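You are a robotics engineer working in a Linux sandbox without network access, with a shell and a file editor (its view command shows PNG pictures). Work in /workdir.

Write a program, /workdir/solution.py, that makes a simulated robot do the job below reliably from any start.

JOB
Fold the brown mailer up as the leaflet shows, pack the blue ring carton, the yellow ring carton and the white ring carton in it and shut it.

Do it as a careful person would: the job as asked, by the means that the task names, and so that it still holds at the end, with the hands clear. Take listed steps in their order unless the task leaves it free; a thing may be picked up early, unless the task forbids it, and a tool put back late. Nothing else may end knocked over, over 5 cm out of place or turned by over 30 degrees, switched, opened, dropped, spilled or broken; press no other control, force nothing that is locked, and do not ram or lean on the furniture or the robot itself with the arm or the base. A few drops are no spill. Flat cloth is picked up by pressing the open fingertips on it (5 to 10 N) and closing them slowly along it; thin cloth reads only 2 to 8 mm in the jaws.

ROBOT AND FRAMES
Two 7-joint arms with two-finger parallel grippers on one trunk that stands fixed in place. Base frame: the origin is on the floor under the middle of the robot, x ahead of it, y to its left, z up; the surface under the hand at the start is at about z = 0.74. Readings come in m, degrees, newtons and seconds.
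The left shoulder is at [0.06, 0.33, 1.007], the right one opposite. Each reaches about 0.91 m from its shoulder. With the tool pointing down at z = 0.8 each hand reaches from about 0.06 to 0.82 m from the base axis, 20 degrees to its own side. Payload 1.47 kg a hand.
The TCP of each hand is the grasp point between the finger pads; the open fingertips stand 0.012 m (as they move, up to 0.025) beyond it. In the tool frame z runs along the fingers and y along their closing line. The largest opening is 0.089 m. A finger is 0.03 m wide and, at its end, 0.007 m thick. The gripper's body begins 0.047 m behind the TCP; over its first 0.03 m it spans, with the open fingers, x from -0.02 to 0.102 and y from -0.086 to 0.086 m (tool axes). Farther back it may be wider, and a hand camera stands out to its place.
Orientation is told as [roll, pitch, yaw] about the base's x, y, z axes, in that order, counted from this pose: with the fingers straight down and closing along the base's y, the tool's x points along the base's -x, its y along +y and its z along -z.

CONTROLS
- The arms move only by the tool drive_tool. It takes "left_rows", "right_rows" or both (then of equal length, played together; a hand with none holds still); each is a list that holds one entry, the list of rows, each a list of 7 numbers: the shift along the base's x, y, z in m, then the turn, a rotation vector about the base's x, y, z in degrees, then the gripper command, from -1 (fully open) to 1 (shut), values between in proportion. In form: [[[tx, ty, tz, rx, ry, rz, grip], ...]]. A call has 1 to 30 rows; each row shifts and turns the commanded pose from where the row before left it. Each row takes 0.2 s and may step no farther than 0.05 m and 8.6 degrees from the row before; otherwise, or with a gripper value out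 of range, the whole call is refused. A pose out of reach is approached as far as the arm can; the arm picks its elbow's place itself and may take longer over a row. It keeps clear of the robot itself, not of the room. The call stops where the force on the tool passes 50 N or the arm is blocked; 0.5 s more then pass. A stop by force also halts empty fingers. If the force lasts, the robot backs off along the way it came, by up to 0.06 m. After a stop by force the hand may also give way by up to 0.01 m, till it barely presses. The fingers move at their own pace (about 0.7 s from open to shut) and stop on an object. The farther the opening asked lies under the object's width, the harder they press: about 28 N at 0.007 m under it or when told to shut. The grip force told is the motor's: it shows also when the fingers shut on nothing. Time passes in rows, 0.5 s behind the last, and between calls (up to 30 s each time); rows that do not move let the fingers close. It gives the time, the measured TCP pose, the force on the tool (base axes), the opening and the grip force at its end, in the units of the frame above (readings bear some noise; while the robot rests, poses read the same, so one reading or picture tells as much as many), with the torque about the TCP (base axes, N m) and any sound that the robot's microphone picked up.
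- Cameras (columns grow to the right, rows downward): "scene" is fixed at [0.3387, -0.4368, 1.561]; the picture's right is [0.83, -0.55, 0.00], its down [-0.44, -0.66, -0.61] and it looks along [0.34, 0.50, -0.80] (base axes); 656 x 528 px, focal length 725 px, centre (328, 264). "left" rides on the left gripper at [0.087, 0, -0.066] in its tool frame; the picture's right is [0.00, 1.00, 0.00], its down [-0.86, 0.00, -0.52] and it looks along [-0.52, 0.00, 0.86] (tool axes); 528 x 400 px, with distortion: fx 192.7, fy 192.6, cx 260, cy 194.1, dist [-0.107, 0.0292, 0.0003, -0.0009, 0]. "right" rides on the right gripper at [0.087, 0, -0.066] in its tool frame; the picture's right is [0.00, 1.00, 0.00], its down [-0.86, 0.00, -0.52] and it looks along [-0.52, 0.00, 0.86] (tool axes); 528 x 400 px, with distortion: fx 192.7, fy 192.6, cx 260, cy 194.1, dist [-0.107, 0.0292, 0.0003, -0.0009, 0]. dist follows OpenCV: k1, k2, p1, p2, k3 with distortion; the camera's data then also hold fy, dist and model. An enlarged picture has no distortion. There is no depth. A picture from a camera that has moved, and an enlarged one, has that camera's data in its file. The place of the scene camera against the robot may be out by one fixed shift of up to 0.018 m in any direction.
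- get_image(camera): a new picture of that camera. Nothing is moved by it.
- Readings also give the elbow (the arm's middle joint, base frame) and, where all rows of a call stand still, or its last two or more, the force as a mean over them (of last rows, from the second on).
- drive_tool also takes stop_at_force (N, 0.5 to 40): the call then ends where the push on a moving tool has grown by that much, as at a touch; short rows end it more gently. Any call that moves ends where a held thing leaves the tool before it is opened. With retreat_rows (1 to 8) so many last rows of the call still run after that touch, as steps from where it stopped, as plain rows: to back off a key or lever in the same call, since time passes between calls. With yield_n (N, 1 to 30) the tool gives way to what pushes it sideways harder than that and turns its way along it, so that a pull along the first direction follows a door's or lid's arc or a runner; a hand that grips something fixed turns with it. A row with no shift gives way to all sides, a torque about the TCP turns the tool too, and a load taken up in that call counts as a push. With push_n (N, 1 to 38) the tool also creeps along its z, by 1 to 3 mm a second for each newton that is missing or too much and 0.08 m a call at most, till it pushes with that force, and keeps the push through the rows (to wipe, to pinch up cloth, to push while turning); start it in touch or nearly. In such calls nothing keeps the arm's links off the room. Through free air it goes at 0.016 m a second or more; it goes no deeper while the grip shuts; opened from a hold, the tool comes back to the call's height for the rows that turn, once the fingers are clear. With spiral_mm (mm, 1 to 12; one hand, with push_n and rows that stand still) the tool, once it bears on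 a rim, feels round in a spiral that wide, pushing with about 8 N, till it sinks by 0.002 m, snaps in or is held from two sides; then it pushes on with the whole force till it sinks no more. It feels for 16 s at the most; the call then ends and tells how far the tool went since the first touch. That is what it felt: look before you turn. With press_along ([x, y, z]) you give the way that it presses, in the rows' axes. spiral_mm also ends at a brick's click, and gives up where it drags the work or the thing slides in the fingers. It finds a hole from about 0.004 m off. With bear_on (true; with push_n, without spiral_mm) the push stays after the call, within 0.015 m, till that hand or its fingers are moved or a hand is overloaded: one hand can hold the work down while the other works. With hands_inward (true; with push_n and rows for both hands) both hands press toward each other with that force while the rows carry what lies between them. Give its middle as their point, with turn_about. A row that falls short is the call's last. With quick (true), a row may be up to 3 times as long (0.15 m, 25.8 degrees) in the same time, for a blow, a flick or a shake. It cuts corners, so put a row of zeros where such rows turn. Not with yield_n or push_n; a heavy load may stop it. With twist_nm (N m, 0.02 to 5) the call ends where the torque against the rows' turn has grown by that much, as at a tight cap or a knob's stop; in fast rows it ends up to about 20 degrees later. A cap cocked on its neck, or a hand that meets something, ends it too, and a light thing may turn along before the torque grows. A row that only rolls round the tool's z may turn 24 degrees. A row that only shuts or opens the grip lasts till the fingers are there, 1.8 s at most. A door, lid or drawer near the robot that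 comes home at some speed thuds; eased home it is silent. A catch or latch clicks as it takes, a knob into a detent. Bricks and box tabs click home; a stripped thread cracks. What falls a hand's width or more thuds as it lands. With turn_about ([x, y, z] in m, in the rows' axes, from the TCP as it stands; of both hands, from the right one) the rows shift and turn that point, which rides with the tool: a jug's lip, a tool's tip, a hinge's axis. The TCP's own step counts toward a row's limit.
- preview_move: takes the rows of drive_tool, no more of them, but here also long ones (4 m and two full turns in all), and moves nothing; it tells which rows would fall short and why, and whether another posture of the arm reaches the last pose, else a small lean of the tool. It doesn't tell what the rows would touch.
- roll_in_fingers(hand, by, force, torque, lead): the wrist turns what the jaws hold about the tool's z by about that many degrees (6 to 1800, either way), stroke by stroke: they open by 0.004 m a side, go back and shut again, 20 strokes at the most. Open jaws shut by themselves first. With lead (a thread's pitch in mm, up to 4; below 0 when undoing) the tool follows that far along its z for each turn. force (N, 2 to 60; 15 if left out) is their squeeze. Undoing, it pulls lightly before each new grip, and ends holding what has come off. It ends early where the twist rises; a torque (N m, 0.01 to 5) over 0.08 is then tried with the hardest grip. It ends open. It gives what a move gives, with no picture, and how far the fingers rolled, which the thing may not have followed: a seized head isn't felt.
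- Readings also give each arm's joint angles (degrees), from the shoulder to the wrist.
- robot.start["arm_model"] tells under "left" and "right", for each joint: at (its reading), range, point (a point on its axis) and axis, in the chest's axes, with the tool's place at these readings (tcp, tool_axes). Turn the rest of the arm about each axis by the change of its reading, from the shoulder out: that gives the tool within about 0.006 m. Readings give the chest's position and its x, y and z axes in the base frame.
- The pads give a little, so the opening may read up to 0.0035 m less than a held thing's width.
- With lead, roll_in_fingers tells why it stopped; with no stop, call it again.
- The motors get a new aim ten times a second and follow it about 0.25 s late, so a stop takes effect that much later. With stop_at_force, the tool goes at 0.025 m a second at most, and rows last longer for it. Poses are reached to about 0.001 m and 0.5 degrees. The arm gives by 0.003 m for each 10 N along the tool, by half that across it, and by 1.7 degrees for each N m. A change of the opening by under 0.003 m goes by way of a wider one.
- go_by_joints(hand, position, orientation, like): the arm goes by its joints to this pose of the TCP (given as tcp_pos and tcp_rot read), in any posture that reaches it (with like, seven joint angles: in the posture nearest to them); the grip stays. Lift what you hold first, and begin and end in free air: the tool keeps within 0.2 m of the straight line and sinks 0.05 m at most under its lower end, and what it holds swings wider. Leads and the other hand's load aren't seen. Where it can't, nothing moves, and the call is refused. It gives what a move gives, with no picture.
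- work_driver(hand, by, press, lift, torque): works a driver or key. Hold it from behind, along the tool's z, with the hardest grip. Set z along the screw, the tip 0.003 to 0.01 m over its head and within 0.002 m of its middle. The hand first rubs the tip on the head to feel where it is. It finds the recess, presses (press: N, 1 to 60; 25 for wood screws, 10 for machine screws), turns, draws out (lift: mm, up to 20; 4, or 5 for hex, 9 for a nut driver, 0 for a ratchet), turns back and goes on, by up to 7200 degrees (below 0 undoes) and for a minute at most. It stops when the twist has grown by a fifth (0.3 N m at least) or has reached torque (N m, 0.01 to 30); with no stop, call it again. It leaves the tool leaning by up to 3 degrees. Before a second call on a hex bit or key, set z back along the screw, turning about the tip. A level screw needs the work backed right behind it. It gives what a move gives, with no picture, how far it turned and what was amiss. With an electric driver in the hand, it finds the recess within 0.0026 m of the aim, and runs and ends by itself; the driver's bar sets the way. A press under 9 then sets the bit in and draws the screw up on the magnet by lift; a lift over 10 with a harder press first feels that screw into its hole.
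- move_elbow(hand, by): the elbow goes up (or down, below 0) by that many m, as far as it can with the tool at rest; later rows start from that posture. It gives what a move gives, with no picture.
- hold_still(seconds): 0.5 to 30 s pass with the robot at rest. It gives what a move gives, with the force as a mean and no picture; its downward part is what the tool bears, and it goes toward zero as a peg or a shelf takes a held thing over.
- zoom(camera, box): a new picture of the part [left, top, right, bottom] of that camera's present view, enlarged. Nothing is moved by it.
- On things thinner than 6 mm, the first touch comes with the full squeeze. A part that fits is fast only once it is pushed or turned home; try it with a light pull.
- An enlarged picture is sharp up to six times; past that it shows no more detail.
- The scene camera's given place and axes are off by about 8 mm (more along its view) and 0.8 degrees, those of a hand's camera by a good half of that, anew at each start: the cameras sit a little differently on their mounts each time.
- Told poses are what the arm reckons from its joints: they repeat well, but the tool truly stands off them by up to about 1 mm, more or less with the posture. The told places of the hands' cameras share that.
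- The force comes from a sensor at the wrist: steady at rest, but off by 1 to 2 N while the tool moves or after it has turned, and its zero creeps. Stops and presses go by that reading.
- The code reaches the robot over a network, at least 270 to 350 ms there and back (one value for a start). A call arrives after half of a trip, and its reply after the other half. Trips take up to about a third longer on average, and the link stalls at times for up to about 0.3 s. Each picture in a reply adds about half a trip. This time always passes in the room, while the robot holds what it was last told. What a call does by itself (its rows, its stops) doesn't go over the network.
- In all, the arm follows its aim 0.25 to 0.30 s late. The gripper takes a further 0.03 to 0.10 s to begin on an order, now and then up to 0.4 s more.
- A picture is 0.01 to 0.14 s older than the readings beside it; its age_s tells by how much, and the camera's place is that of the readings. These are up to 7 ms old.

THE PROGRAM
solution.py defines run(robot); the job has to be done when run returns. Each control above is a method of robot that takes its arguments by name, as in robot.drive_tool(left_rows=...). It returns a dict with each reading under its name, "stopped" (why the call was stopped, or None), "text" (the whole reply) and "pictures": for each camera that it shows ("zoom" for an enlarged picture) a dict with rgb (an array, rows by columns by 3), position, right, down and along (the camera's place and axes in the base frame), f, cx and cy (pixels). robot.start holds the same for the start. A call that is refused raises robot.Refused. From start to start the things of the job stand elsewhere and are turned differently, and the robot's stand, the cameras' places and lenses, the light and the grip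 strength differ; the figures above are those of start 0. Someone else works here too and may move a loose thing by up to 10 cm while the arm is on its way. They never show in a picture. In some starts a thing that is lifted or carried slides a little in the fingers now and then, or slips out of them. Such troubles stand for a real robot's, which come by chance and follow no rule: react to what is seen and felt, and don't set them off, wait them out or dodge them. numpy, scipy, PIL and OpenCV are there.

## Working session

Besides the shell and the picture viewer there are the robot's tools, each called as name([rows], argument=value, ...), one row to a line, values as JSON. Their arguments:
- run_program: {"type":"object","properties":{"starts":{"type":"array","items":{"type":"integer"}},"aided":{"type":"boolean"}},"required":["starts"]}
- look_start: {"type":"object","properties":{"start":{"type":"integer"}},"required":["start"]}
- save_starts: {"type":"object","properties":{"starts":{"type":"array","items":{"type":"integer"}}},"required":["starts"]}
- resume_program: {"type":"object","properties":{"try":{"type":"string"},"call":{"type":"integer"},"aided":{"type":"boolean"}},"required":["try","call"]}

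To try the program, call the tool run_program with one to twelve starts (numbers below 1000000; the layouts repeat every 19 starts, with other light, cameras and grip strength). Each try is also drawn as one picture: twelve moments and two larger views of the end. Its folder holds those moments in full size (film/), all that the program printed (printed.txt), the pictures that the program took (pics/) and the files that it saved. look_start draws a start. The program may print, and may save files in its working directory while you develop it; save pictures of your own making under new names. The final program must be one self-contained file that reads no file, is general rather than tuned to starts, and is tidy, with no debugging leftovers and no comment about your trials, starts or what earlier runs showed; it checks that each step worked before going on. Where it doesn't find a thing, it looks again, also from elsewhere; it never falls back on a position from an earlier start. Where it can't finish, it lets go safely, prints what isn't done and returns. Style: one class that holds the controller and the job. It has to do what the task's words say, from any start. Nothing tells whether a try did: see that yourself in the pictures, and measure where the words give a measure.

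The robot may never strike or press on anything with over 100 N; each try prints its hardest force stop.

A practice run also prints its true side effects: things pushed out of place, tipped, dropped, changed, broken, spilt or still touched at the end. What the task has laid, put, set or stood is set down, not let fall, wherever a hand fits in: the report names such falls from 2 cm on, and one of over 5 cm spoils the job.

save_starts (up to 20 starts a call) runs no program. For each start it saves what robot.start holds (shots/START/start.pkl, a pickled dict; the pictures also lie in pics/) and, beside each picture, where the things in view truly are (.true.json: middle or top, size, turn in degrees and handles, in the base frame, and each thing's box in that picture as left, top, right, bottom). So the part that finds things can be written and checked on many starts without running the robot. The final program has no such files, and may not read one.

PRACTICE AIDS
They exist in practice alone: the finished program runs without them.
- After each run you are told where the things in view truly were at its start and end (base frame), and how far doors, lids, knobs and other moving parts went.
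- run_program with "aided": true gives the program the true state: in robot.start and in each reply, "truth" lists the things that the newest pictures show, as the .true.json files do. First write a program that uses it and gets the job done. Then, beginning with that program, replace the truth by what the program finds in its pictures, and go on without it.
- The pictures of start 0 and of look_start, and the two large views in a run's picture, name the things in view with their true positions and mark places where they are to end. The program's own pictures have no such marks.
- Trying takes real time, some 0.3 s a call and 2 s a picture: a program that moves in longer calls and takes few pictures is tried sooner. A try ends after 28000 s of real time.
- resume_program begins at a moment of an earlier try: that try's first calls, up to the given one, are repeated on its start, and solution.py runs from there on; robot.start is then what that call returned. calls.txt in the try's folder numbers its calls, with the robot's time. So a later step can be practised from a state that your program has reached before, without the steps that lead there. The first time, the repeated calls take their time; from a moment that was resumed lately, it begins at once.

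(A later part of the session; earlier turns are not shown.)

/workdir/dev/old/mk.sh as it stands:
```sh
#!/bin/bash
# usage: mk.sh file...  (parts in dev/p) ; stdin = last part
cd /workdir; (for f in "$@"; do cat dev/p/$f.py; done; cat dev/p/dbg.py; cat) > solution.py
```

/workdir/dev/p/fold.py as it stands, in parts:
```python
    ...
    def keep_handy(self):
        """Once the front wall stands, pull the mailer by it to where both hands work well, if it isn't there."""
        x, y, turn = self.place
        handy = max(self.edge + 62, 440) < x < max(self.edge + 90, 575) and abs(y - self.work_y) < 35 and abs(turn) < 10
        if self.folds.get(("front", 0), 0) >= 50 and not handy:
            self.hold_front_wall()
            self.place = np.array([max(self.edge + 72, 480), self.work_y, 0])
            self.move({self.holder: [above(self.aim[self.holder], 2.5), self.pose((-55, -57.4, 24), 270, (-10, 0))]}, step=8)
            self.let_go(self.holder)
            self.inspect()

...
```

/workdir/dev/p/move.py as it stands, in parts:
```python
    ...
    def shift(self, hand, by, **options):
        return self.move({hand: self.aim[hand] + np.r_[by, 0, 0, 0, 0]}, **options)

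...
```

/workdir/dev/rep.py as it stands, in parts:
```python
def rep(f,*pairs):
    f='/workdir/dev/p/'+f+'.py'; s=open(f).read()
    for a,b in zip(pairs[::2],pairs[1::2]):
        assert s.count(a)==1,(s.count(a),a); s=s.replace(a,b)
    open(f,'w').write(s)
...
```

```bash
cd /workdir/dev && cat p/see.py p/carry.py
```

```text
    # ---- Seeing ----

    def view_of(self, hand, picture):
        view = make_view(picture)
        view.hand, view.error = hand, self.camera_error[hand]
        pose = self.measured(hand)
        palm = project(view, tcp_of(pose) + tool_axes(pose) @ (27, 0, -44))
        view.hidden[max(int(palm[1]), 0):] = True
        other = self.measured(HANDS[hand == "left"])
        for low, high in hand_boxes(other[6]):
            points = other[:3] + np.array(list(itertools.product(*np.linspace(low, high, 5).T))) @ tool_axes(other).T
            points = points[(points - view.position) @ view.axes[:, 2] > 20]
            if len(points):
                view.hidden |= cv2.fillConvexPoly(np.uint8(view.hidden), cv2.convexHull(np.int32(project(view, points))), 1) > 0
        view.brown[view.hidden] = 0
        return view

    def look(self, hands=HANDS):
        return [self.view_of(hand, self.robot.get_image(camera=hand)["pictures"][hand]) for hand in hands]

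    def lookouts(self, hands=HANDS):
        """Views from where the hands are, then from further spots high over the table."""
        yield self.look(hands)
        for x, apart, yaw in ((430, 170, 10), (480, 330, 30), (600, 250, 180)):
            self.move({hand: at_least(self.aim[hand], self.table + 250) for hand in HANDS})
            for hand, sign in SIGNS.items():
                self.swing(hand, sign * 180)
                self.move({hand: np.r_[x, 50 + sign * apart, self.table + 250, self.aim[hand][3:]]})
                self.swing(hand, sign * yaw)
            yield self.look()

    def top_view(self, view, xs, ys, height=0):
        """The colours of a level grid above the table; NaN where the camera can't see it."""
        pixels = project(view, np.stack(np.broadcast_arrays(xs[:, None], ys, self.table + height), -1))
        return np.where(sample(view.hidden, pixels, 1)[..., None] > 0, np.nan, sample(view.rgb, pixels, np.nan))

    def table_edge(self, views):
        """The x at which the coloured floor gives way to the grey table, if that is in view."""
        xs, ys = np.arange(150.0, 650), np.arange(-300.0, 500, 5)
        votes = 0
        for view in views:
            tint = np.log(self.top_view(view, xs, ys)).std(2)
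            votes = votes + np.nan_to_num(np.clip(tint[:-6], 0.04, 0.14) - np.clip(tint[6:], 0.04, 0.14)).sum(1)
        return xs[3 + votes.argmax()] if votes.max() > 1 else None

    def search_mailer(self, views, middle, spans):
        """The place at which the mailer's panels lie most fully on brown."""
        points = np.vstack([points for points, _ in folded(self.folds, dots).values()])

        def score(places):
            return sum(sample(view.brown, project(view, placed(points, places, self.table))).mean(1) for view in views)

        return search(score, middle, spans, (22, 22, 10))[0]

    def fit_mailer(self, views, place, calibrate=()):
        """Fit the outlines of the mailer's firm panels to the views, and with them the named hands' cameras.

        Gives the place and the share of the outlines that fits.
        """
        shape = folded(self.folds)
        values = np.r_[place, np.zeros(6 * len(calibrate))]
        doubt = np.tile((0.2, 0.2, 0.2, 2, 2, 2), len(calibrate))

        def misfits(values):
            for hand, error in zip(calibrate, values[3:].reshape(-1, 6)):
                self.camera_error[hand][:] = error
            return np.concatenate([(project(view, placed(points, values[:3], self.table)) * normals).sum(1) - borders
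                                   for view, (points, normals, borders, _) in zip(views, matches)])

        for reach in (14, 10, 6, 4, 3):
            matches = [match_edges(view, shape, self.firm, values[:3], self.table, reach) for view in views]
            if sum(len(match[0]) for match in matches) < 25:
                return place, 0
            values = least_squares(lambda v: np.r_[misfits(v), v[3:] * doubt], values, loss="cauchy", f_scale=reach / 4).x
        return np.r_[values[:2], wrap(values[2])], (abs(misfits(values)) < 2).sum() / sum(match[3] for match in matches)

    def locate(self):
        """Find the mailer anew, at or near its last place; gives the views that show it."""
        for views in self.lookouts():
            place, share = self.fit_mailer(views, self.place)
            if share < 0.7:
                place, share = self.fit_mailer(views, self.search_mailer(views, self.place, (140, 140, 50)))
            if share >= 0.6:
                self.place = place
                return views
        raise RuntimeError("the mailer is not to be seen as it should be")

    def inspect(self):
        """Stand back with both hands and look at the mailer."""
        self.travel({hand: self.home(hand, pose[3] if abs(pose[3]) > 150 else 0) for hand, pose in self.aim.items()}, height=85)
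        self.settle()
        return self.locate()

    def seen_fold(self, views, name):
        """The angle of a crease at which the mailer covers the brown in the views best."""
        def agreement(angle):
            outlines = [placed(outline, self.place, self.table) for outline, _ in folded({**self.folds, name: angle}).values()]
            return sum((view.brown * silhouette(view, outlines)).sum() for view in views) - abs(angle - self.folds[name])

        return max(range(-30, 121, 5), key=agreement)

    def confirm(self, expected, views=None):
        """Look whether the creases are bent as expected, each given as (usual angle, least angle)."""
        self.folds.update({name: usual for name, (usual, _) in expected.items()})
        views = views or self.inspect()
        for name in expected:
            self.folds[name] = self.seen_fold(views, name)
        for name, (_, least) in expected.items():
            if self.folds[name] < least:
                raise RuntimeError(f"the {name[0]} stands at only {self.folds[name]} degrees")

    def carton_spots(self, view, colour):
        """Middles of carton-sized patches of this colour on the table."""
        xs, ys = self.edge + np.arange(0.0, 460, 3), np.arange(-620.0, 680, 3)
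        top = np.nan_to_num(self.top_view(view, xs, ys, 20), nan=0.9)
        ground = cv2.medianBlur(np.clip(100 * top[..., 1], 1, 255).astype(np.uint8), 51) / 100
        mask = cv2.morphologyEx(np.uint8(tone(top, colour, ground) > 0.5), cv2.MORPH_CLOSE, np.ones((17, 17), np.uint8))
        _, _, stats, middles = cv2.connectedComponentsWithStats(mask)
        spots = [(xs[0], ys[0]) + 3 * middle[::-1] for middle, stat in zip(middles, stats) if stat[4] > 80 and max(stat[2:4]) < 50]
        labels = self.carton_spots(view, "blue") + self.carton_spots(view, "yellow") if colour == "white" else []
        return [spot for spot in spots if all(np.linalg.norm(spot - label) > 35 for label in labels)]

    def fit_carton(self, view, colour, spot):
        """The carton that shows best near this spot: its place, its size as it lies, and how clearly it shows."""
        ring = np.array([(*spot + polar(65, angle), self.table) for angle in range(0, 360, 10)])
        ground = np.percentile(sample(view.rgb[..., 1], project(view, ring), 0.5), 65)
        tones = np.maximum(tone(view.rgb, colour, ground), tone(view.rgb, "white", ground))
        tones, fits = cv2.morphologyEx(tones, cv2.MORPH_CLOSE, np.ones((7, 7), np.uint8)), []
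        sides = 0.2 if colour == "white" else 1
        for size in CARTON_LIES:
            place, score = search(lambda places: carton_score(view, tones, sides, size, places, self.table),
                                  (*spot, 0), (18, 18, 90), (3, 3, 7.5))
            fits.append(SimpleNamespace(place=place, size=size, score=score - 0.06 * CARTON_LIES.index(size)))
        return max(fits, key=lambda fit: fit.score)

    def seen_carton(self, views, colour):
        """The likeliest carton of this colour in the views, if any."""
        known = [self.cartons[colour].place[:2]] if colour in self.cartons else []
        fits = [self.fit_carton(view, colour, spot) for view in views for spot in self.carton_spots(view, colour) + known]
        return max((fit for fit in fits if fit.score > 0.45), default=None,
                   key=lambda fit: fit.score - np.linalg.norm(fit.place[:2] - [*known, self.place[:2]][0]) / 2000)

    def find_carton(self, colour, lookouts):
        for views in lookouts:
            carton = self.seen_carton(views, colour)
            if carton:
                self.cartons[colour] = carton
                return carton
        raise RuntimeError(f"the {colour} carton is not to be seen")

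    def survey(self):
        """Find the table's edge, the blank and the cartons, and learn from the blank how the cameras sit."""
        for far in self.lookouts():
            self.edge = self.table_edge(far)
            if self.edge:
                guess = self.search_mailer(far, (self.edge + 200, 0, 0), (200, 350, 180))
                self.place, share = self.fit_mailer(far, guess, calibrate=HANDS)
                if share > 0.7:
                    break
        else:
            raise RuntimeError("no flat blank is to be seen on the table")
        middle, near = placed((0, 50, FREE_HEIGHT + 20), self.place, self.table), []
        self.work_y = np.clip(middle[1] + 10, 0, 90)
        for yaw in (210, 30):
            for hand, sign in SIGNS.items():
                self.swing(hand, sign * yaw)
            self.move({hand: np.r_[middle + (-20, sign * 150, 0), sign * yaw, 0, 0, 0] for hand, sign in SIGNS.items()}, rest=1)
            near += self.look()
        self.place, share = self.fit_mailer(near, self.search_mailer(near, self.place, (140, 140, 50)), calibrate=HANDS)
        if share < 0.85:
            raise RuntimeError("the views of the blank don't agree")
        self.edge = self.table_edge(far + near)
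        for colour in CARTON_SEATS:
            self.find_carton(colour, itertools.chain([far + near], self.lookouts()))

    # ---- Cartons ----

    def obstacles(self, colour):
        """Points on the mailer and on the cartons other than this one."""
        mailer = np.vstack([points for kind in (beads, dots) for points, _ in folded(self.folds, kind).values()])
        others = [placed(beads(top_corners(carton.size)), carton.place, self.table) for name, carton in self.cartons.items() if name != colour]
        return np.vstack([placed(mailer, self.place, self.table), *others])

    def grasp(self, hand, colour):
        """The freest pose that grips a carton; by choice across its width, upright, and with the camera not behind it."""
        carton, obstacles, grasps = self.cartons[colour], self.obstacles(colour), []
        outward = bearing(hand, carton.place)
        middle = outward + SIGNS[hand] * 98
        for (turn, width), spare, back in itertools.product(zip((0, 90), carton.size), (26, 12), (12, 0, -12)):
            yaw = middle + wrap(carton.place[2] + turn - middle, 180)
            inward = polar(-np.sign(np.cos(np.radians(yaw - outward))), yaw)
            poses = [np.r_[carton.place[:2] - polar(back, yaw), self.table + 12, yaw, lean * inward, width + spare] for lean in (0, 15, 30)]
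            grasps += [(pose, width) for pose in poses if in_reach(hand, above(pose, FREE_HEIGHT))][:1]
        if not grasps:
            raise RuntimeError("the carton is out of reach")
        return min(grasps, key=lambda grasp: (hits(grasp[0], obstacles), abs(grasp[0][3]) > 145))

    def approach(self, colour):
        """Bring the nearer hand over a carton and look at it from there."""
        for _ in range(TRIES):
            hand = "left" if self.cartons[colour].place[1] > self.work_y else "right"
            self.travel({hand: np.r_[above(self.grasp(hand, colour)[0], 90)[:6], OPEN]})
            carton = self.find_carton(colour, self.lookouts([hand]))
            if np.linalg.norm(carton.place[:2] - self.aim[hand][:2]) < 40:
                return hand
            self.travel({hand: self.home(hand, self.aim[hand][3])})
        raise RuntimeError("the carton doesn't stay where it was seen")

    def pick(self, hand, colour):
        grasp, width = self.grasp(hand, colour)
        self.travel({hand: grasp}, height=75 if abs(grasp[3] - self.aim[hand][3]) < 60 else FREE_HEIGHT)
        self.grip(hand, width - 8, rest=2)
        if abs(self.opening(hand) - width + 1) > 4:
            self.grip(hand, grasp[6])
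            raise RuntimeError("the fingers don't hold the carton by its sides")
        self.load = hand, colour

    def holds_carton(self, hand):
        return self.opening(hand) > self.aim[hand][6] + 2

    def set_down(self, hand, colour, height, spot):
        """Lower the carried carton from about this height till it touches, let it go and see where it lies."""
        start = self.aim[hand][2]
        if self.holds_carton(hand):
            self.shift(hand, (0, 0, -height - 4), step=3.5, stop_at_force=3)
        if not self.holds_carton(hand):
            raise RuntimeError("the carton slipped out of the fingers")
        if start - self.aim[hand][2] < height - 20:
            raise RuntimeError("the carton met something on its way down")
        self.load = None
        self.cartons[colour].place[:2] = spot
        self.grip(hand, self.opening(hand) + 7, rest=1)
        self.shift(hand, (0, 0, 90))
        self.find_carton(colour, self.lookouts([hand]))

    def parking_spot(self, hand, colour):
        """A free spot at the table's edge, beside the work area."""
        for offset in range(380, 600, 15):
            spot = np.array([self.edge + 65, self.work_y + SIGNS[hand] * offset])
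            if np.linalg.norm(self.obstacles(colour)[:, :2] - spot, axis=1).min() > 58:
                return spot
        raise RuntimeError("there is no free spot for the carton")

    def park(self, hand, colour):
        height = 74 if self.folds else 38
        spot, lifted = self.parking_spot(hand, colour), at_least(self.aim[hand], self.table + 12 + height)
        yaw = SIGNS[hand] * (35 if self.opening(hand) > 50 else 90)
        turn = rotation([0, 0, 1], yaw - lifted[3])[:2, :2]
        over = np.r_[spot - polar(12, yaw), lifted[2], yaw, turn @ lifted[4:6], lifted[6]]
        lane = min(lifted[1], self.work_y + 180)
        self.move({hand: [lifted, np.r_[lifted[0] - 20, lane, lifted[2:]], np.r_[over[0], lane, over[2:]], over]}, step=25)
        self.set_down(hand, colour, height, spot)
        self.travel({hand: self.home(hand, self.aim[hand][3])})

    def in_the_way(self, colour):
        x, y, _ = self.cartons[colour].place
        return abs(y - self.work_y) < 345 or x > self.edge + 200

    def clear_away(self, colour):
        if self.in_the_way(colour):
            self.pick(self.approach(colour), colour)
            self.park(*self.load)
        if self.in_the_way(colour):
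            raise RuntimeError("the carton still lies in the way")

    def seated(self, colour):
        place = self.cartons[colour].place
        offset = rotation([0, 0, 1], -self.place[2])[:2, :2] @ (place[:2] - self.pose((*CARTON_SEATS[colour], 0))[:2])
        return abs(offset).max() < 9 and abs(wrap(place[2] - self.place[2], 180)) < 12

    def lay_in(self, hand, colour):
        (x, y), lifted = CARTON_SEATS[colour], at_least(self.aim[hand], self.table + 86)

        def over(x, y):
            return self.pose((x, y - 12, 86), opening=lifted[6])

        lane = np.clip(self.place[1] - lifted[1], -200, 200)
        way = [np.r_[over(lane, 0)[:3], lifted[3:]], over(lane, 0), over(np.clip(lane, -48, 48), 0)]
        self.move({hand: [lifted, *way, over(x, y)]}, step=25)
        self.locate()
        self.travel({hand: over(x, y)}, height=80)
        self.set_down(hand, colour, 71, self.pose((x, y, 0))[:2])

    def pack(self, colour):
        """Lay a carton on its seat in the mailer; one that can only be gripped awkwardly is first parked."""
        self.side = 1
        hand = self.approach(colour)
        if not self.seated(colour):
            self.pick(hand, colour)
            offset = self.cartons[colour].place[:2] - self.aim[hand][:2] - polar(12, self.aim[hand][3])
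            if self.opening(hand) > 50 or np.linalg.norm([*offset, *self.aim[hand][4:6]]) > 5:
                self.park(*self.load)
                self.pick(self.approach(colour), colour)
            self.lay_in(*self.load)
        self.inspect()
        if not self.seated(colour):
            raise RuntimeError("the carton doesn't lie on its seat in the mailer")
```

```bash
cd /workdir/dev && cat p/lid.py p/tail.py p/dbg.py; cat mk.sh fin.sh m_cheat.py rep.py; cat off.py
```

```text
    # ---- Lid ----

    def on_lid(self, pose):
        """A pose made for an upright lid, leaned back with the open lid."""
        return self.turned(pose, (0, 60, 56.8), (-1, 0, 0), 17)

    def astride_flap(self, bend, opening=0, back=0):
        x, z = polar(back, 30) + (48, 193)
        return self.on_lid(self.turned(self.pose((x, 60, z), -270, (52, 0), opening), (0, 60, 168.3), (1, 0, 0), bend))

    def bend_flap(self):
        self.side = -1
        self.hold_side_wall(-28, 35, -12)
        self.travel({"left": self.astride_flap(0, 60, 65)}, height=200)
        self.move({"left": self.astride_flap(0, 60)}, step=20)
        self.pinch("left", "flap")
        self.move({"left": [self.astride_flap(bend) for bend in np.linspace(7, 105, 15)]}, step=10)
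        self.move({"left": [self.astride_flap(bend) for bend in np.linspace(98, 56, 7)]}, step=10)
        self.grip("left", 30)
        self.move({"left": [self.astride_flap(56, 30, 65), self.pose((150, -10, 200), -270, (30, 0), 30)]})
        self.let_go("right")
        self.confirm({("lid", 0): (-15, -30), ("flap", 0): (55, 30)})

    def astride_wing(self, bend, opening=0, back=0):
        x, z = polar(back, 45) + (115, 123)
        return self.on_lid(self.turned(self.pose((x, 60, z), -90, (45, 0), opening), (84.4, 60, 0), (0, 0, -1), bend))

    def on_wing(self, x, forward, opening=42):
        """The inner corner of the front finger's pad at this offset from the wing's crease."""
        return self.on_lid(self.pose((84.4 + x, 60 - forward, 118), -90, (50, 0), opening, at=(15, -opening / 2, 0)))

    def fold_wing(self, side):
        """Twist the wing forward, then squeeze it flat against the lid, from where it springs back to square."""
        self.side = side
        hand = self.worker
        self.hold_side_wall(-28, 35, -12)
        self.travel({hand: self.astride_wing(0, 46, 55)}, height=150)
        self.move({hand: self.astride_wing(0, 46)}, step=20)
        self.pinch(hand, "wing")
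        self.move({hand: [self.astride_wing(bend) for bend in np.linspace(7, 84, 12)]}, step=10)
        self.move({hand: [self.astride_wing(bend) for bend in np.linspace(77, 42, 6)]}, step=10)
        self.grip(hand, 26)
        self.move({hand: [self.astride_wing(42, 26, 50), self.on_wing(56, 24), self.on_wing(42, 8)]}, step=20)
        self.move({hand: [self.on_wing(28, 20), self.on_wing(16, 25), self.on_wing(0, 24)]}, step=8)
        self.move({hand: [self.on_wing(-12, 24, 32), self.on_wing(-22, 21, 26), self.on_wing(-28, 15, 18)]}, step=6)
        self.move({hand: self.on_wing(-28, 6, 7)}, step=4, rest=1)
        self.move({hand: [self.on_wing(-26, 20, 34), self.on_wing(0, 30), self.on_wing(45, 30)]}, step=15)
        self.let_go(self.holder)
        self.confirm({("lid", 0): (-15, -30), ("wing", side): (90, 70)})

    def over_box(self, y, z, lean, opening):
        """The middle of the front fingertip at (y, z), with the jaws closing from front to back."""
        pose = self.pose((22, y, z), -90, (12, 0), opening, at=(-12, -opening / 2 - 3.2, -1.5))
        return self.turned(pose, (0, y, z), (1, 0, 0), lean)

    def on_flap(self, gape, bend, opening=30):
        """The front fingertip on the outside of the flap, with the lid open by gape and the flap bent by bend."""
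        slope = gape - bend
        y, z = polar(111.5, gape) + polar(np.interp(slope, (-85, 50), (26, 33)), slope) + polar(5, slope + 90)
        return self.over_box(np.interp(bend, (75, 95), (56.5, 61)) - y, 56.8 + z, np.interp(slope, (-10, 40), (15, 0)), opening)

    def behind_box(self, *point):
        return self.pose(point, 180, (-14, 10), 80, at=(-16, 0, -4))

    def shut_lid(self):
        """Lead the lid down by its flap and tuck that behind the front wall, while the other hand backs the box."""
        self.side = -1
        self.travel({"right": self.behind_box(-215, 85, 50)}, height=90)
        self.travel({"left": self.on_flap(120, 55)}, height=225)
        self.move({"left": [self.on_flap(gape, np.interp(gape, (80, 105), (72, 55))) for gape in (*range(110, 49, -10), 42)]}, step=10)
        self.move({"right": [self.behind_box(-10, 85, 40), self.behind_box(-10, 61, 40)]}, step=25)
        for stage in ((39, 85, 40), (37, 96, 50), (34, 106, 60), (26, 106, 70), (18, 104, 70)):
            self.move({"left": self.on_flap(*stage)}, step=4)
        for stage in ((-54, 63, 3, 66), (-72, 62, 3, 86), (-72, 48, 8, 86), (-64, 44, 9, 66)):
            self.move({"left": self.over_box(*stage)}, step=4)
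        self.let_go(*HANDS)
        self.folds.update({("flap", 0): 90})
        self.confirm({("lid", 0): (90, 75)})
        self.travel({"left": self.pose((0, -36, 80))}, height=80)
        self.shift("left", (0, 0, -22), step=2, stop_at_force=10, rest=2)
        self.shift("left", (0, 0, 30), step=5)
        self.confirm({("lid", 0): (90, 85)})


def run(robot):
    Packer(robot).work()

import sys,pickle,traceback,time
SH={'front wall':'F','back wall':'B','lid':'lid','tuck flap':'tuck'}; KEY={'front wall':('front',0),'back wall':('back',0),'lid':('lid',0),'tuck flap':('flap',0)}
for sd,sg in (('left',-1),('right',1)):
    for a,b_,c in (('front ear','fe','front ear'),('back ear','be','back ear'),('outer wall','o','outer'),('wall top','t','top'),('inner wall','i','inner'),('lid wing','w','wing')):
        SH[sd+' '+a]=sd[0].upper()+b_; KEY[sd+' '+a]=(c,sg)
fm=lambda v,d=0:'('+' '.join(f'{x:.{d}f}' for x in v)+')'
class Dbg(Packer):
    CHEAT=False
    def __init__(s,real):
        s.log=open('log.txt','w'); s.fake=type(real).__name__=='Sim'; s.shown={}; s.T={}; s.n=0; s.nl=0; s.heard=''; rec=open('rec.txt','w')
        def note(r):
            t=r.get('truth') or []
            s.T.update({x['name']:x for x in (t['things'] if isinstance(t,dict) else t)})
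            if r.get('heard'): s.heard+=f" [{r['heard']}]"
            if r.get('stopped'): s.heard+=f" <{r['stopped'][8:90]}>"
            if 'left_tcp_pos' in r: print(repr([[list(map(float,r[h+x])) for x in ('_tcp_pos','_tcp_rot','_joint angles')] for h in HANDS]),file=rec,flush=True)
            return r
        class W:
            Refused=real.Refused; start=real.start
            def __getattr__(w,n):
                def f(**k):
                    r=getattr(real,n)(**k); s.n+=1; return note(r)
                return f
        note(real.start)
        if 'left_tcp_pos' not in real.start: W.start=W().hold_still(seconds=0.5)
        Packer.__init__(s,W()); s.real=real
    def true_place(s,name='brown mailer'):
        m=s.T.get(name); return m and np.array([m['centre'][0]*1000,m['centre'][1]*1000,wrap(m['yaw']+90)])
    def true_folds(s): return {v:s.T['brown mailer '+k]['now'] for k,v in KEY.items() if 'brown mailer '+k in s.T}
    def out(s,*a): print(*a,file=s.log,flush=True)
    def say(s,tag,hs=HANDS):
        pl=np.zeros(3) if s.place is None else s.place; M=rotation([0,0,1],pl[2]-90); o=np.r_[pl[:2],s.table]
        t=f"{s.n} {tag} t{s.reading['time_s']:.0f} "
        for h in HANDS:
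            if h in hs or np.linalg.norm(s.force(h))>8: t+=h[0].upper()+fm((s.measured(h)[:3]-o)@M)+'f'+fm(s.force(h)@M)+(f"w{s.opening(h):.1f} " if 1<s.opening(h)<88 else ' ')
        m=s.T.get('brown mailer')
        if m:
            u='M'+fm((np.array(m['centre'])*1000-o)@M)+f"{wrap(s.true_place()[2]-pl[2]):.0f}/{m['tilt']:.0f} "
            if u!=s.shown.get('M'): t+=u; s.shown['M']=u
        for k,v in SH.items():
            if 'brown mailer '+k in s.T:
                a=s.T['brown mailer '+k]['now']
                if abs(a-s.shown.get(v,0))>0.9: t+=f'{v}={a:.0f} '; s.shown[v]=a
        for c in CARTON_SEATS:
            m=s.T.get(c+' ring carton')
            if m:
                u=np.r_[np.array(m['centre'])*1000,m['yaw']+90,m['tilt']]
                if abs(u-s.shown.get(c,0)).max()>2.5: t+=c[0]+fm(u)+' '; s.shown[c]=u
        if s.fake and s.real.notes: t+=' !'+' '.join(f'{k}={v:.0f}' for k,v in s.real.notes.items()); s.real.notes={}
        s.out(t.replace('-0 ','0 ').replace('-0)','0)')+s.heard); s.heard=''
    def where(s):
        f=sys._getframe(2); n=[]
        while f and f.f_code.co_name not in ('attempt','main'):
            if f.f_code.co_name!='move': n.append((f.f_code.co_name,f.f_lineno-f.f_code.co_firstlineno))
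            f=f.f_back
        small=('shift','grip','pinch','press','travel','overbend','let_go','inspect','set_down','lookouts')
        i=next((i for i,x in enumerate(n) if x[0] not in small),len(n)-1)
        return (f'{n[i][0]}+{n[i][1]}'+(':'+n[i-1][0] if i else '')) if n else 'main'
    def move(s,ways,*a,**k):
        try: return Packer.move(s,ways,*a,**k)
        finally: s.say(s.where(),ways)
    def state(s):
        r=lambda v:None if v is None else np.round(v,3).tolist()
        return dict(aim={h:r(v) for h,v in s.aim.items()},camera_error={h:r(v) for h,v in s.camera_error.items()},table=s.table,edge=r(s.edge),work_y=r(s.work_y),place=r(s.place),folds=s.folds,firm=s.firm,cartons={c:(r(v.place),v.size) for c,v in s.cartons.items()},side=s.side)
    def restore(s,d):
        s.__dict__.update(d); s.place=np.array(s.place); s.aim={h:np.array(v) for h,v in s.aim.items()}; s.camera_error={h:np.array(v) for h,v in s.camera_error.items()}
        s.cartons={c:SimpleNamespace(place=np.array(p),size=z) for c,(p,z) in s.cartons.items()}
    def attempt(s,words,*a):
        print(repr((words,s.n,s.state())),file=open('states.txt','a')); s.out('==',words,s.n); return Packer.attempt(s,words,*a)
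    def let_go_safely(s):
        s.out('TROUBLE',str(sys.exc_info()[1])[:200])
        if not s.fake: s.robot.get_image(camera='scene')
        Packer.let_go_safely(s)
    def look(s,hands=HANDS):
        if s.fake: return []
        P={h:s.robot.get_image(camera=h)['pictures'][h] for h in hands}
        pickle.dump(dict(pics={h:{**p,'rgb':cv2.imencode('.png',p['rgb'])[1]} for h,p in P.items()},state=s.state(),reading={k:v for k,v in s.reading.items() if k.endswith(('_pos','_rot','width'))},T=s.T,where=s.where()),open(f'look{s.n:03d}.pkl','wb'))
        return [s.view_of(h,p) for h,p in P.items()]
    def fit_mailer(s,views,place,calibrate=()):
        if s.fake: return s.true_place()+s.noise(),1
        p,q=Packer.fit_mailer(s,views,place,calibrate); t=s.true_place()
        s.out('  fit',fm(p,1),f'q{q:.2f}','' if t is None else 'err'+fm(wrap(p-t),1),*(fm(s.camera_error[h],1) for h in calibrate))
        if s.CHEAT and not calibrate and (q<0.7 or (abs(wrap(p-t))>(3,3,2)).any()): s.out('  CHEAT place'); return t,1
        return p,q
    def noise(s): return 0
    def seen_fold(s,views,name):
        t=s.true_folds().get(name)
        if s.fake: return t
        a=Packer.seen_fold(s,views,name); s.out('  fold',name,a,'true',t)
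        return t if s.CHEAT and t is not None else a
    def seen_carton(s,views,c):
        t=s.true_place(c+' ring carton'); tr=SimpleNamespace(place=t,size=CARTON_LIES[0])
        if s.fake: return tr
        f=Packer.seen_carton(s,views,c); e=None if t is None or not f else np.r_[(f.place-t)[:2],wrap((f.place-t)[2],180)]
        s.out('  carton',c,f and f'{fm(f.place)} {f.size} {f.score:.2f}','' if e is None else 'err'+fm(e,1))
        if s.CHEAT and t is not None and (not f or abs(e).max()>8 or f.size!=tr.size): s.out('  CHEAT carton'); return tr
        return f
    def table_edge(s,v):
        e=s.real.edge*1000 if s.fake else Packer.table_edge(s,v); s.out('  edge',e); return e
    def search_mailer(s,*a): return s.true_place() if s.fake else Packer.search_mailer(s,*a)
    def main(s): s.work()
def run(robot):
    s=Dev(robot)
    try: s.main()
    except Exception as e: s.out('EXC',[(f.name,f.lineno) for f in traceback.extract_tb(e.__traceback__)[1:]],repr(e)[:300])
    s.say('END'); s.out('FOLDS',{SH[k]:round(s.T['brown mailer '+k]['now']) for k in SH if 'brown mailer '+k in s.T})
    return s
#!/bin/bash
# dev build: stdin = class Dev(Dbg)
cd /workdir/dev/p; (cat head.py job.py move.py see.py carry.py fold.py lid.py dbg.py; cat) > /workdir/solution.py
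#!/bin/bash
cd /workdir/dev/p; cat head.py job.py move.py see.py carry.py fold.py lid.py tail.py > ${1:-/workdir/solution.py}
class Dev(Dbg):
    CHEAT=True
def rep(f,*pairs):
    f='/workdir/dev/p/'+f+'.py'; s=open(f).read()
    for a,b in zip(pairs[::2],pairs[1::2]):
        assert s.count(a)==1,(s.count(a),a); s=s.replace(a,b)
    open(f,'w').write(s)
def cut(f,a,b,new):
    f='/workdir/dev/p/'+f+'.py'; s=open(f).read(); i=s.index(a); j=s.index(b,i) if b else len(s); open(f,'w').write(s[:i]+new+s[j:])
"""run solution.py in the stand-in: off.py start"""
import sys,os; sys.path.insert(0,'/workdir/dev')
from sim import *
src=open('/workdir/solution.py').read()
for n in sys.argv[1:]:
    os.makedirs('/tmp/o'+n,exist_ok=True); os.chdir('/tmp/o'+n); r=Sim(int(n))
    G={}; exec(compile(src,'/workdir/solution.py','exec'),G); s=G['run'](r)
    if r.frames: r.film(4)
```

```bash
cd /workdir/dev && export OMP_NUM_THREADS=1 OPENBLAS_NUM_THREADS=1 && python - <<'E'
from rep import *
rep('fold','''        x, y, turn = self.place
        handy = max(self.edge + 62, 440) < x < max(self.edge + 90, 575) and abs(y - self.work_y) < 35 and abs(turn) < 10
        if self.folds.get(("front", 0), 0) >= 50 and not handy:
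''','''        if self.folds.get(("front", 0), 0) < 50:
            return
        x, y, turn = self.place
        if not max(self.edge + 62, 440) < x < max(self.edge + 90, 575) or abs(y - self.work_y) > 35 or abs(turn) > 10:
''')
rep('lid','''self.shift("left", (0, 0, -22), step=2, stop_at_force=10, rest=2)''','''self.shift("left", (0, 0, -26), step=2, stop_at_force=10, rest=2)''')
E
./mk.sh < m_cheat.py; (python off.py 1 >/tmp/a1 2>&1 &  python off.py 8 >/tmp/a8 2>&1; wait); for n in 1 8; do echo "--- $n"; tail -3 /tmp/a$n; grep -E 'REACH|TROUBLE|EXC|FOLDS|front_wall\+[5678]|keep_handy' /tmp/o$n/log.txt | cut -c1-220; done
```

```text
--- 1
Could not raise and roll the left side wall: the inner wall did not go down
Could not raise and roll the left side wall: the inner wall did not go down
Not done: raise and roll the left side wall; raise and roll the right side wall; pack the blue carton; pack the yellow carton; pack the white carton; fold the right wing; bend the tuck flap; fold the left wing; shut the lid
66 raise_front_wall+5 t160 L(-51 16 4)f(1 1 22) R(65 -121 -27)f(0 0 0) M(0 0 2)-0/0 
67 raise_front_wall+6 t165 L(-51 16 4)f(1 2 22) R(63 -66 32)f(0 -6 0) M(0 1 2)1/0 F=99 B=75 
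68 raise_front_wall+7:overbend t167 L(-51 16 4)f(1 2 22) R(65 -54 37)f(0 -5 0) M(0 4 2)2/0 F=108 
69 raise_front_wall+7:overbend t169 L(-51 16 4)f(1 2 22) R(64 -41 30)f(-1 -3 5) M(0 5 2)2/0 F=130 lid=-16 
70 raise_front_wall+7:overbend t170 L(-51 16 4)f(1 2 22) R(64 -37 26)f(-1 -2 5) F=137 
71 raise_front_wall+8 t173 L(-51 16 4)f(1 2 22) R(65 -96 36)f(0 0 0) F=74 
84 keep_handy+8 t201 L(-55 -58 24)f(0 0 0)w2.9 M(0 0 2)0/0 
85 keep_handy+9:let_go t202 L(-55 -57 25)f(0 0 0)w2.9 M(0 0 2)0/1 F=89 
86 keep_handy+9:let_go t203 L(-55 -58 25)f(0 0 0)w29.8 M(0 8 1)-1/0 F=74 
87 keep_handy+9:let_go t205 L(-55 -58 85)f(0 0 0)w30.0 M(0 8 2)-1/0 
88 keep_handy+10:inspect t207 L(-200 -30 155)f(0 0 0)w30.0 R(200 -30 155)f(0 0 0) 
166 make_first_side_wall+14:travel t372 L(-258 -3 110)f(0 0 0)w59.9 M(0 0 149)-0/3  !REACH left[7]=1
TROUBLE the inner wall did not go down
184 keep_handy+8 t421 R(55 -57 24)f(0 0 0)w2.8 M(-1 0 2)0/1 
185 keep_handy+9:let_go t422 R(55 -57 25)f(0 0 0)w2.8 M(0 0 3)0/2 
186 keep_handy+9:let_go t423 R(55 -57 25)f(0 0 0)w29.8 M(-1 7 2)1/0 F=74 
187 keep_handy+9:let_go t425 R(55 -57 85)f(0 0 0)w30.0 
188 keep_handy+10:inspect t427 L(-200 -30 155)f(0 0 0)w30.0 R(200 -30 155)f(0 0 0)w30.0 
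230 make_first_side_wall+14:travel t513 L(-258 -3 110)f(0 0 0)w59.9 M(0 0 149)-0/3  !REACH left[1, 7]=51
231 make_first_side_wall+14:travel t518 L(-258 -3 14)f(0 0 0)w59.9 lid=-16  !REACH left[1, 7]=48
TROUBLE the inner wall did not go down
248 keep_handy+8 t562 R(55 -57 24)f(0 0 0)w2.8 M(-1 0 2)0/1 
249 keep_handy+9:let_go t563 R(55 -57 25)f(0 0 0)w2.8 M(0 0 3)-0/1 
250 keep_handy+9:let_go t564 R(55 -57 25)f(0 0 0)w29.8 M(-1 7 2)1/0 F=74 
251 keep_handy+9:let_go t565 R(55 -57 85)f(0 0 0)w30.0 
252 keep_handy+10:inspect t568 L(-200 -30 155)f(0 0 0)w30.0 R(200 -30 155)f(0 0 0)w30.0 
293 make_first_side_wall+14:travel t653 L(-258 -3 110)f(0 0 0)w59.9 M(0 0 148)-0/4  !REACH left[1, 7]=51
294 make_first_side_wall+14:travel t657 L(-258 -3 14)f(0 0 0)w59.9 M(0 0 148)-0/4  !REACH left[1, 7]=48 REACH left[7]=4
TROUBLE the inner wall did not go down
311 keep_handy+8 t701 R(55 -57 24)f(0 0 0)w2.8 M(-1 0 2)0/1 
312 keep_handy+9:let_go t702 R(55 -57 25)f(0 0 0)w2.8 M(0 0 3)-0/2 
313 keep_handy+9:let_go t703 R(55 -57 25)f(0 0 0)w29.8 M(-1 7 2)1/0 F=74 
314 keep_handy+9:let_go t705 R(55 -57 85)f(0 0 0)w30.0 
315 keep_handy+10:inspect t707 L(-200 -30 155)f(0 0 0)w30.0 R(200 -30 155)f(0 0 0)w30.0 
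358 make_first_side_wall+14:travel t795 L(-258 -3 110)f(0 0 0)w59.9 M(0 0 146)0/6  !REACH left[1, 7]=53
359 make_first_side_wall+14:travel t800 L(-258 -3 14)f(0 0 0)w59.9 M(0 0 145)0/5 B=81  !REACH left[1, 7]=49 REACH left[7]=4
TROUBLE the inner wall did not go down
376 keep_handy+8 t844 R(55 -57 24)f(0 0 0)w2.8 M(-1 0 2)0/1 
377 keep_handy+9:let_go t845 R(55 -57 25)f(0 0 0)w2.9 M(-1 0 3)0/2 
378 keep_handy+9:let_go t846 R(55 -57 25)f(0 0 0)w29.8 M(-1 7 2)1/0 F=74 
379 keep_handy+9:let_go t847 R(55 -57 85)f(0 0 0)w30.0 
380 keep_handy+10:inspect t849 L(-200 -30 155)f(0 0 0)w30.0 R(200 -30 155)f(0 0 0)w30.0 
423 make_first_side_wall+14:travel t937 L(-258 -3 110)f(0 0 0)w59.9 M(0 0 147)0/5  !REACH left[1, 7]=51
424 make_first_side_wall+14:travel t942 L(-258 -3 14)f(0 0 0)w59.9 M(0 0 147)0/5  !REACH left[1, 7]=48 REACH left[7]=4
TROUBLE the inner wall did not go down
FOLDS {'F': 73, 'B': 74, 'lid': -17, 'tuck': 0, 'Lfe': 86, 'Lbe': 84, 'Lo': 41, 'Lt': 9, 'Li': 1, 'Lw': 0, 'Rfe': 84, 'Rbe': 84, 'Ro': 0, 'Rt': 0, 'Ri': 0, 'Rw': 0}
--- 8
Could not raise and roll the left side wall: the inner wall did not go down
Could not raise and roll the left side wall: something is in the way of the hand
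Not done: raise and roll the left side wall; raise and roll the right side wall; pack the blue carton; pack the yellow carton; pack the white carton; fold the right wing; bend the tuck flap; fold the left wing; shut the lid
90 raise_front_wall+5 t228 L(-51 16 4)f(1 2 22) R(65 -121 -27)f(0 0 0) M(0 0 2)-0/0 
91 raise_front_wall+6 t234 L(-51 16 4)f(0 2 22) R(63 -66 32)f(0 -6 0) M(0 1 2)1/0 F=99 B=75 
92 raise_front_wall+7:overbend t236 L(-51 16 4)f(0 2 22) R(65 -54 37)f(0 -5 0) M(0 5 2)2/0 F=108 
93 raise_front_wall+7:overbend t238 L(-51 16 4)f(0 2 22) R(64 -41 30)f(-1 -3 5) F=130 
94 raise_front_wall+7:overbend t239 L(-51 16 4)f(1 2 22) R(64 -37 26)f(-1 -2 5) F=137 
95 raise_front_wall+8 t242 L(-51 16 4)f(0 2 22) R(65 -96 36)f(0 0 0) F=74 
144 keep_handy+8 t342 R(55 -57 24)f(0 0 0)w2.9 M(0 0 2)0/1 
145 keep_handy+9:let_go t343 R(55 -57 25)f(0 0 0)w2.8 M(0 0 3)-0/1 
146 keep_handy+9:let_go t345 R(55 -57 25)f(0 0 0)w29.8 M(0 7 2)1/0 F=74 
147 keep_handy+9:let_go t346 R(55 -57 85)f(0 0 0)w30.0 
148 keep_handy+10:inspect t348 L(-200 -30 155)f(0 0 0) R(200 -30 155)f(0 0 0)w30.0 
TROUBLE the inner wall did not go down
TROUBLE something is in the way of the hand
TROUBLE the fingers missed the front wall
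221 keep_handy+8 t506 R(55 -57 24)f(0 0 0)w2.8 M(0 0 2)0/1 tuck=0 Lo=43 
222 keep_handy+9:let_go t508 R(55 -57 25)f(0 0 0)w2.8 M(0 0 3)0/1 
223 keep_handy+9:let_go t509 R(55 -57 25)f(0 0 0)w29.8 M(-1 7 2)1/0 F=74 
224 keep_handy+9:let_go t510 R(55 -57 85)f(0 0 0)w30.0 
225 keep_handy+10:inspect t512 L(-200 -30 155)f(0 0 0)w30.0 R(200 -30 155)f(0 0 0)w30.0 
TROUBLE the inner wall did not go down
TROUBLE something is in the way of the hand
FOLDS {'F': 73, 'B': 76, 'lid': -14, 'tuck': 1, 'Lfe': 85, 'Lbe': 84, 'Lo': 42, 'Lt': 9, 'Li': 1, 'Lw': 0, 'Rfe': 84, 'Rbe': 83, 'Ro': 0, 'Rt': 0, 'Ri': 0, 'Rw': 0}
```

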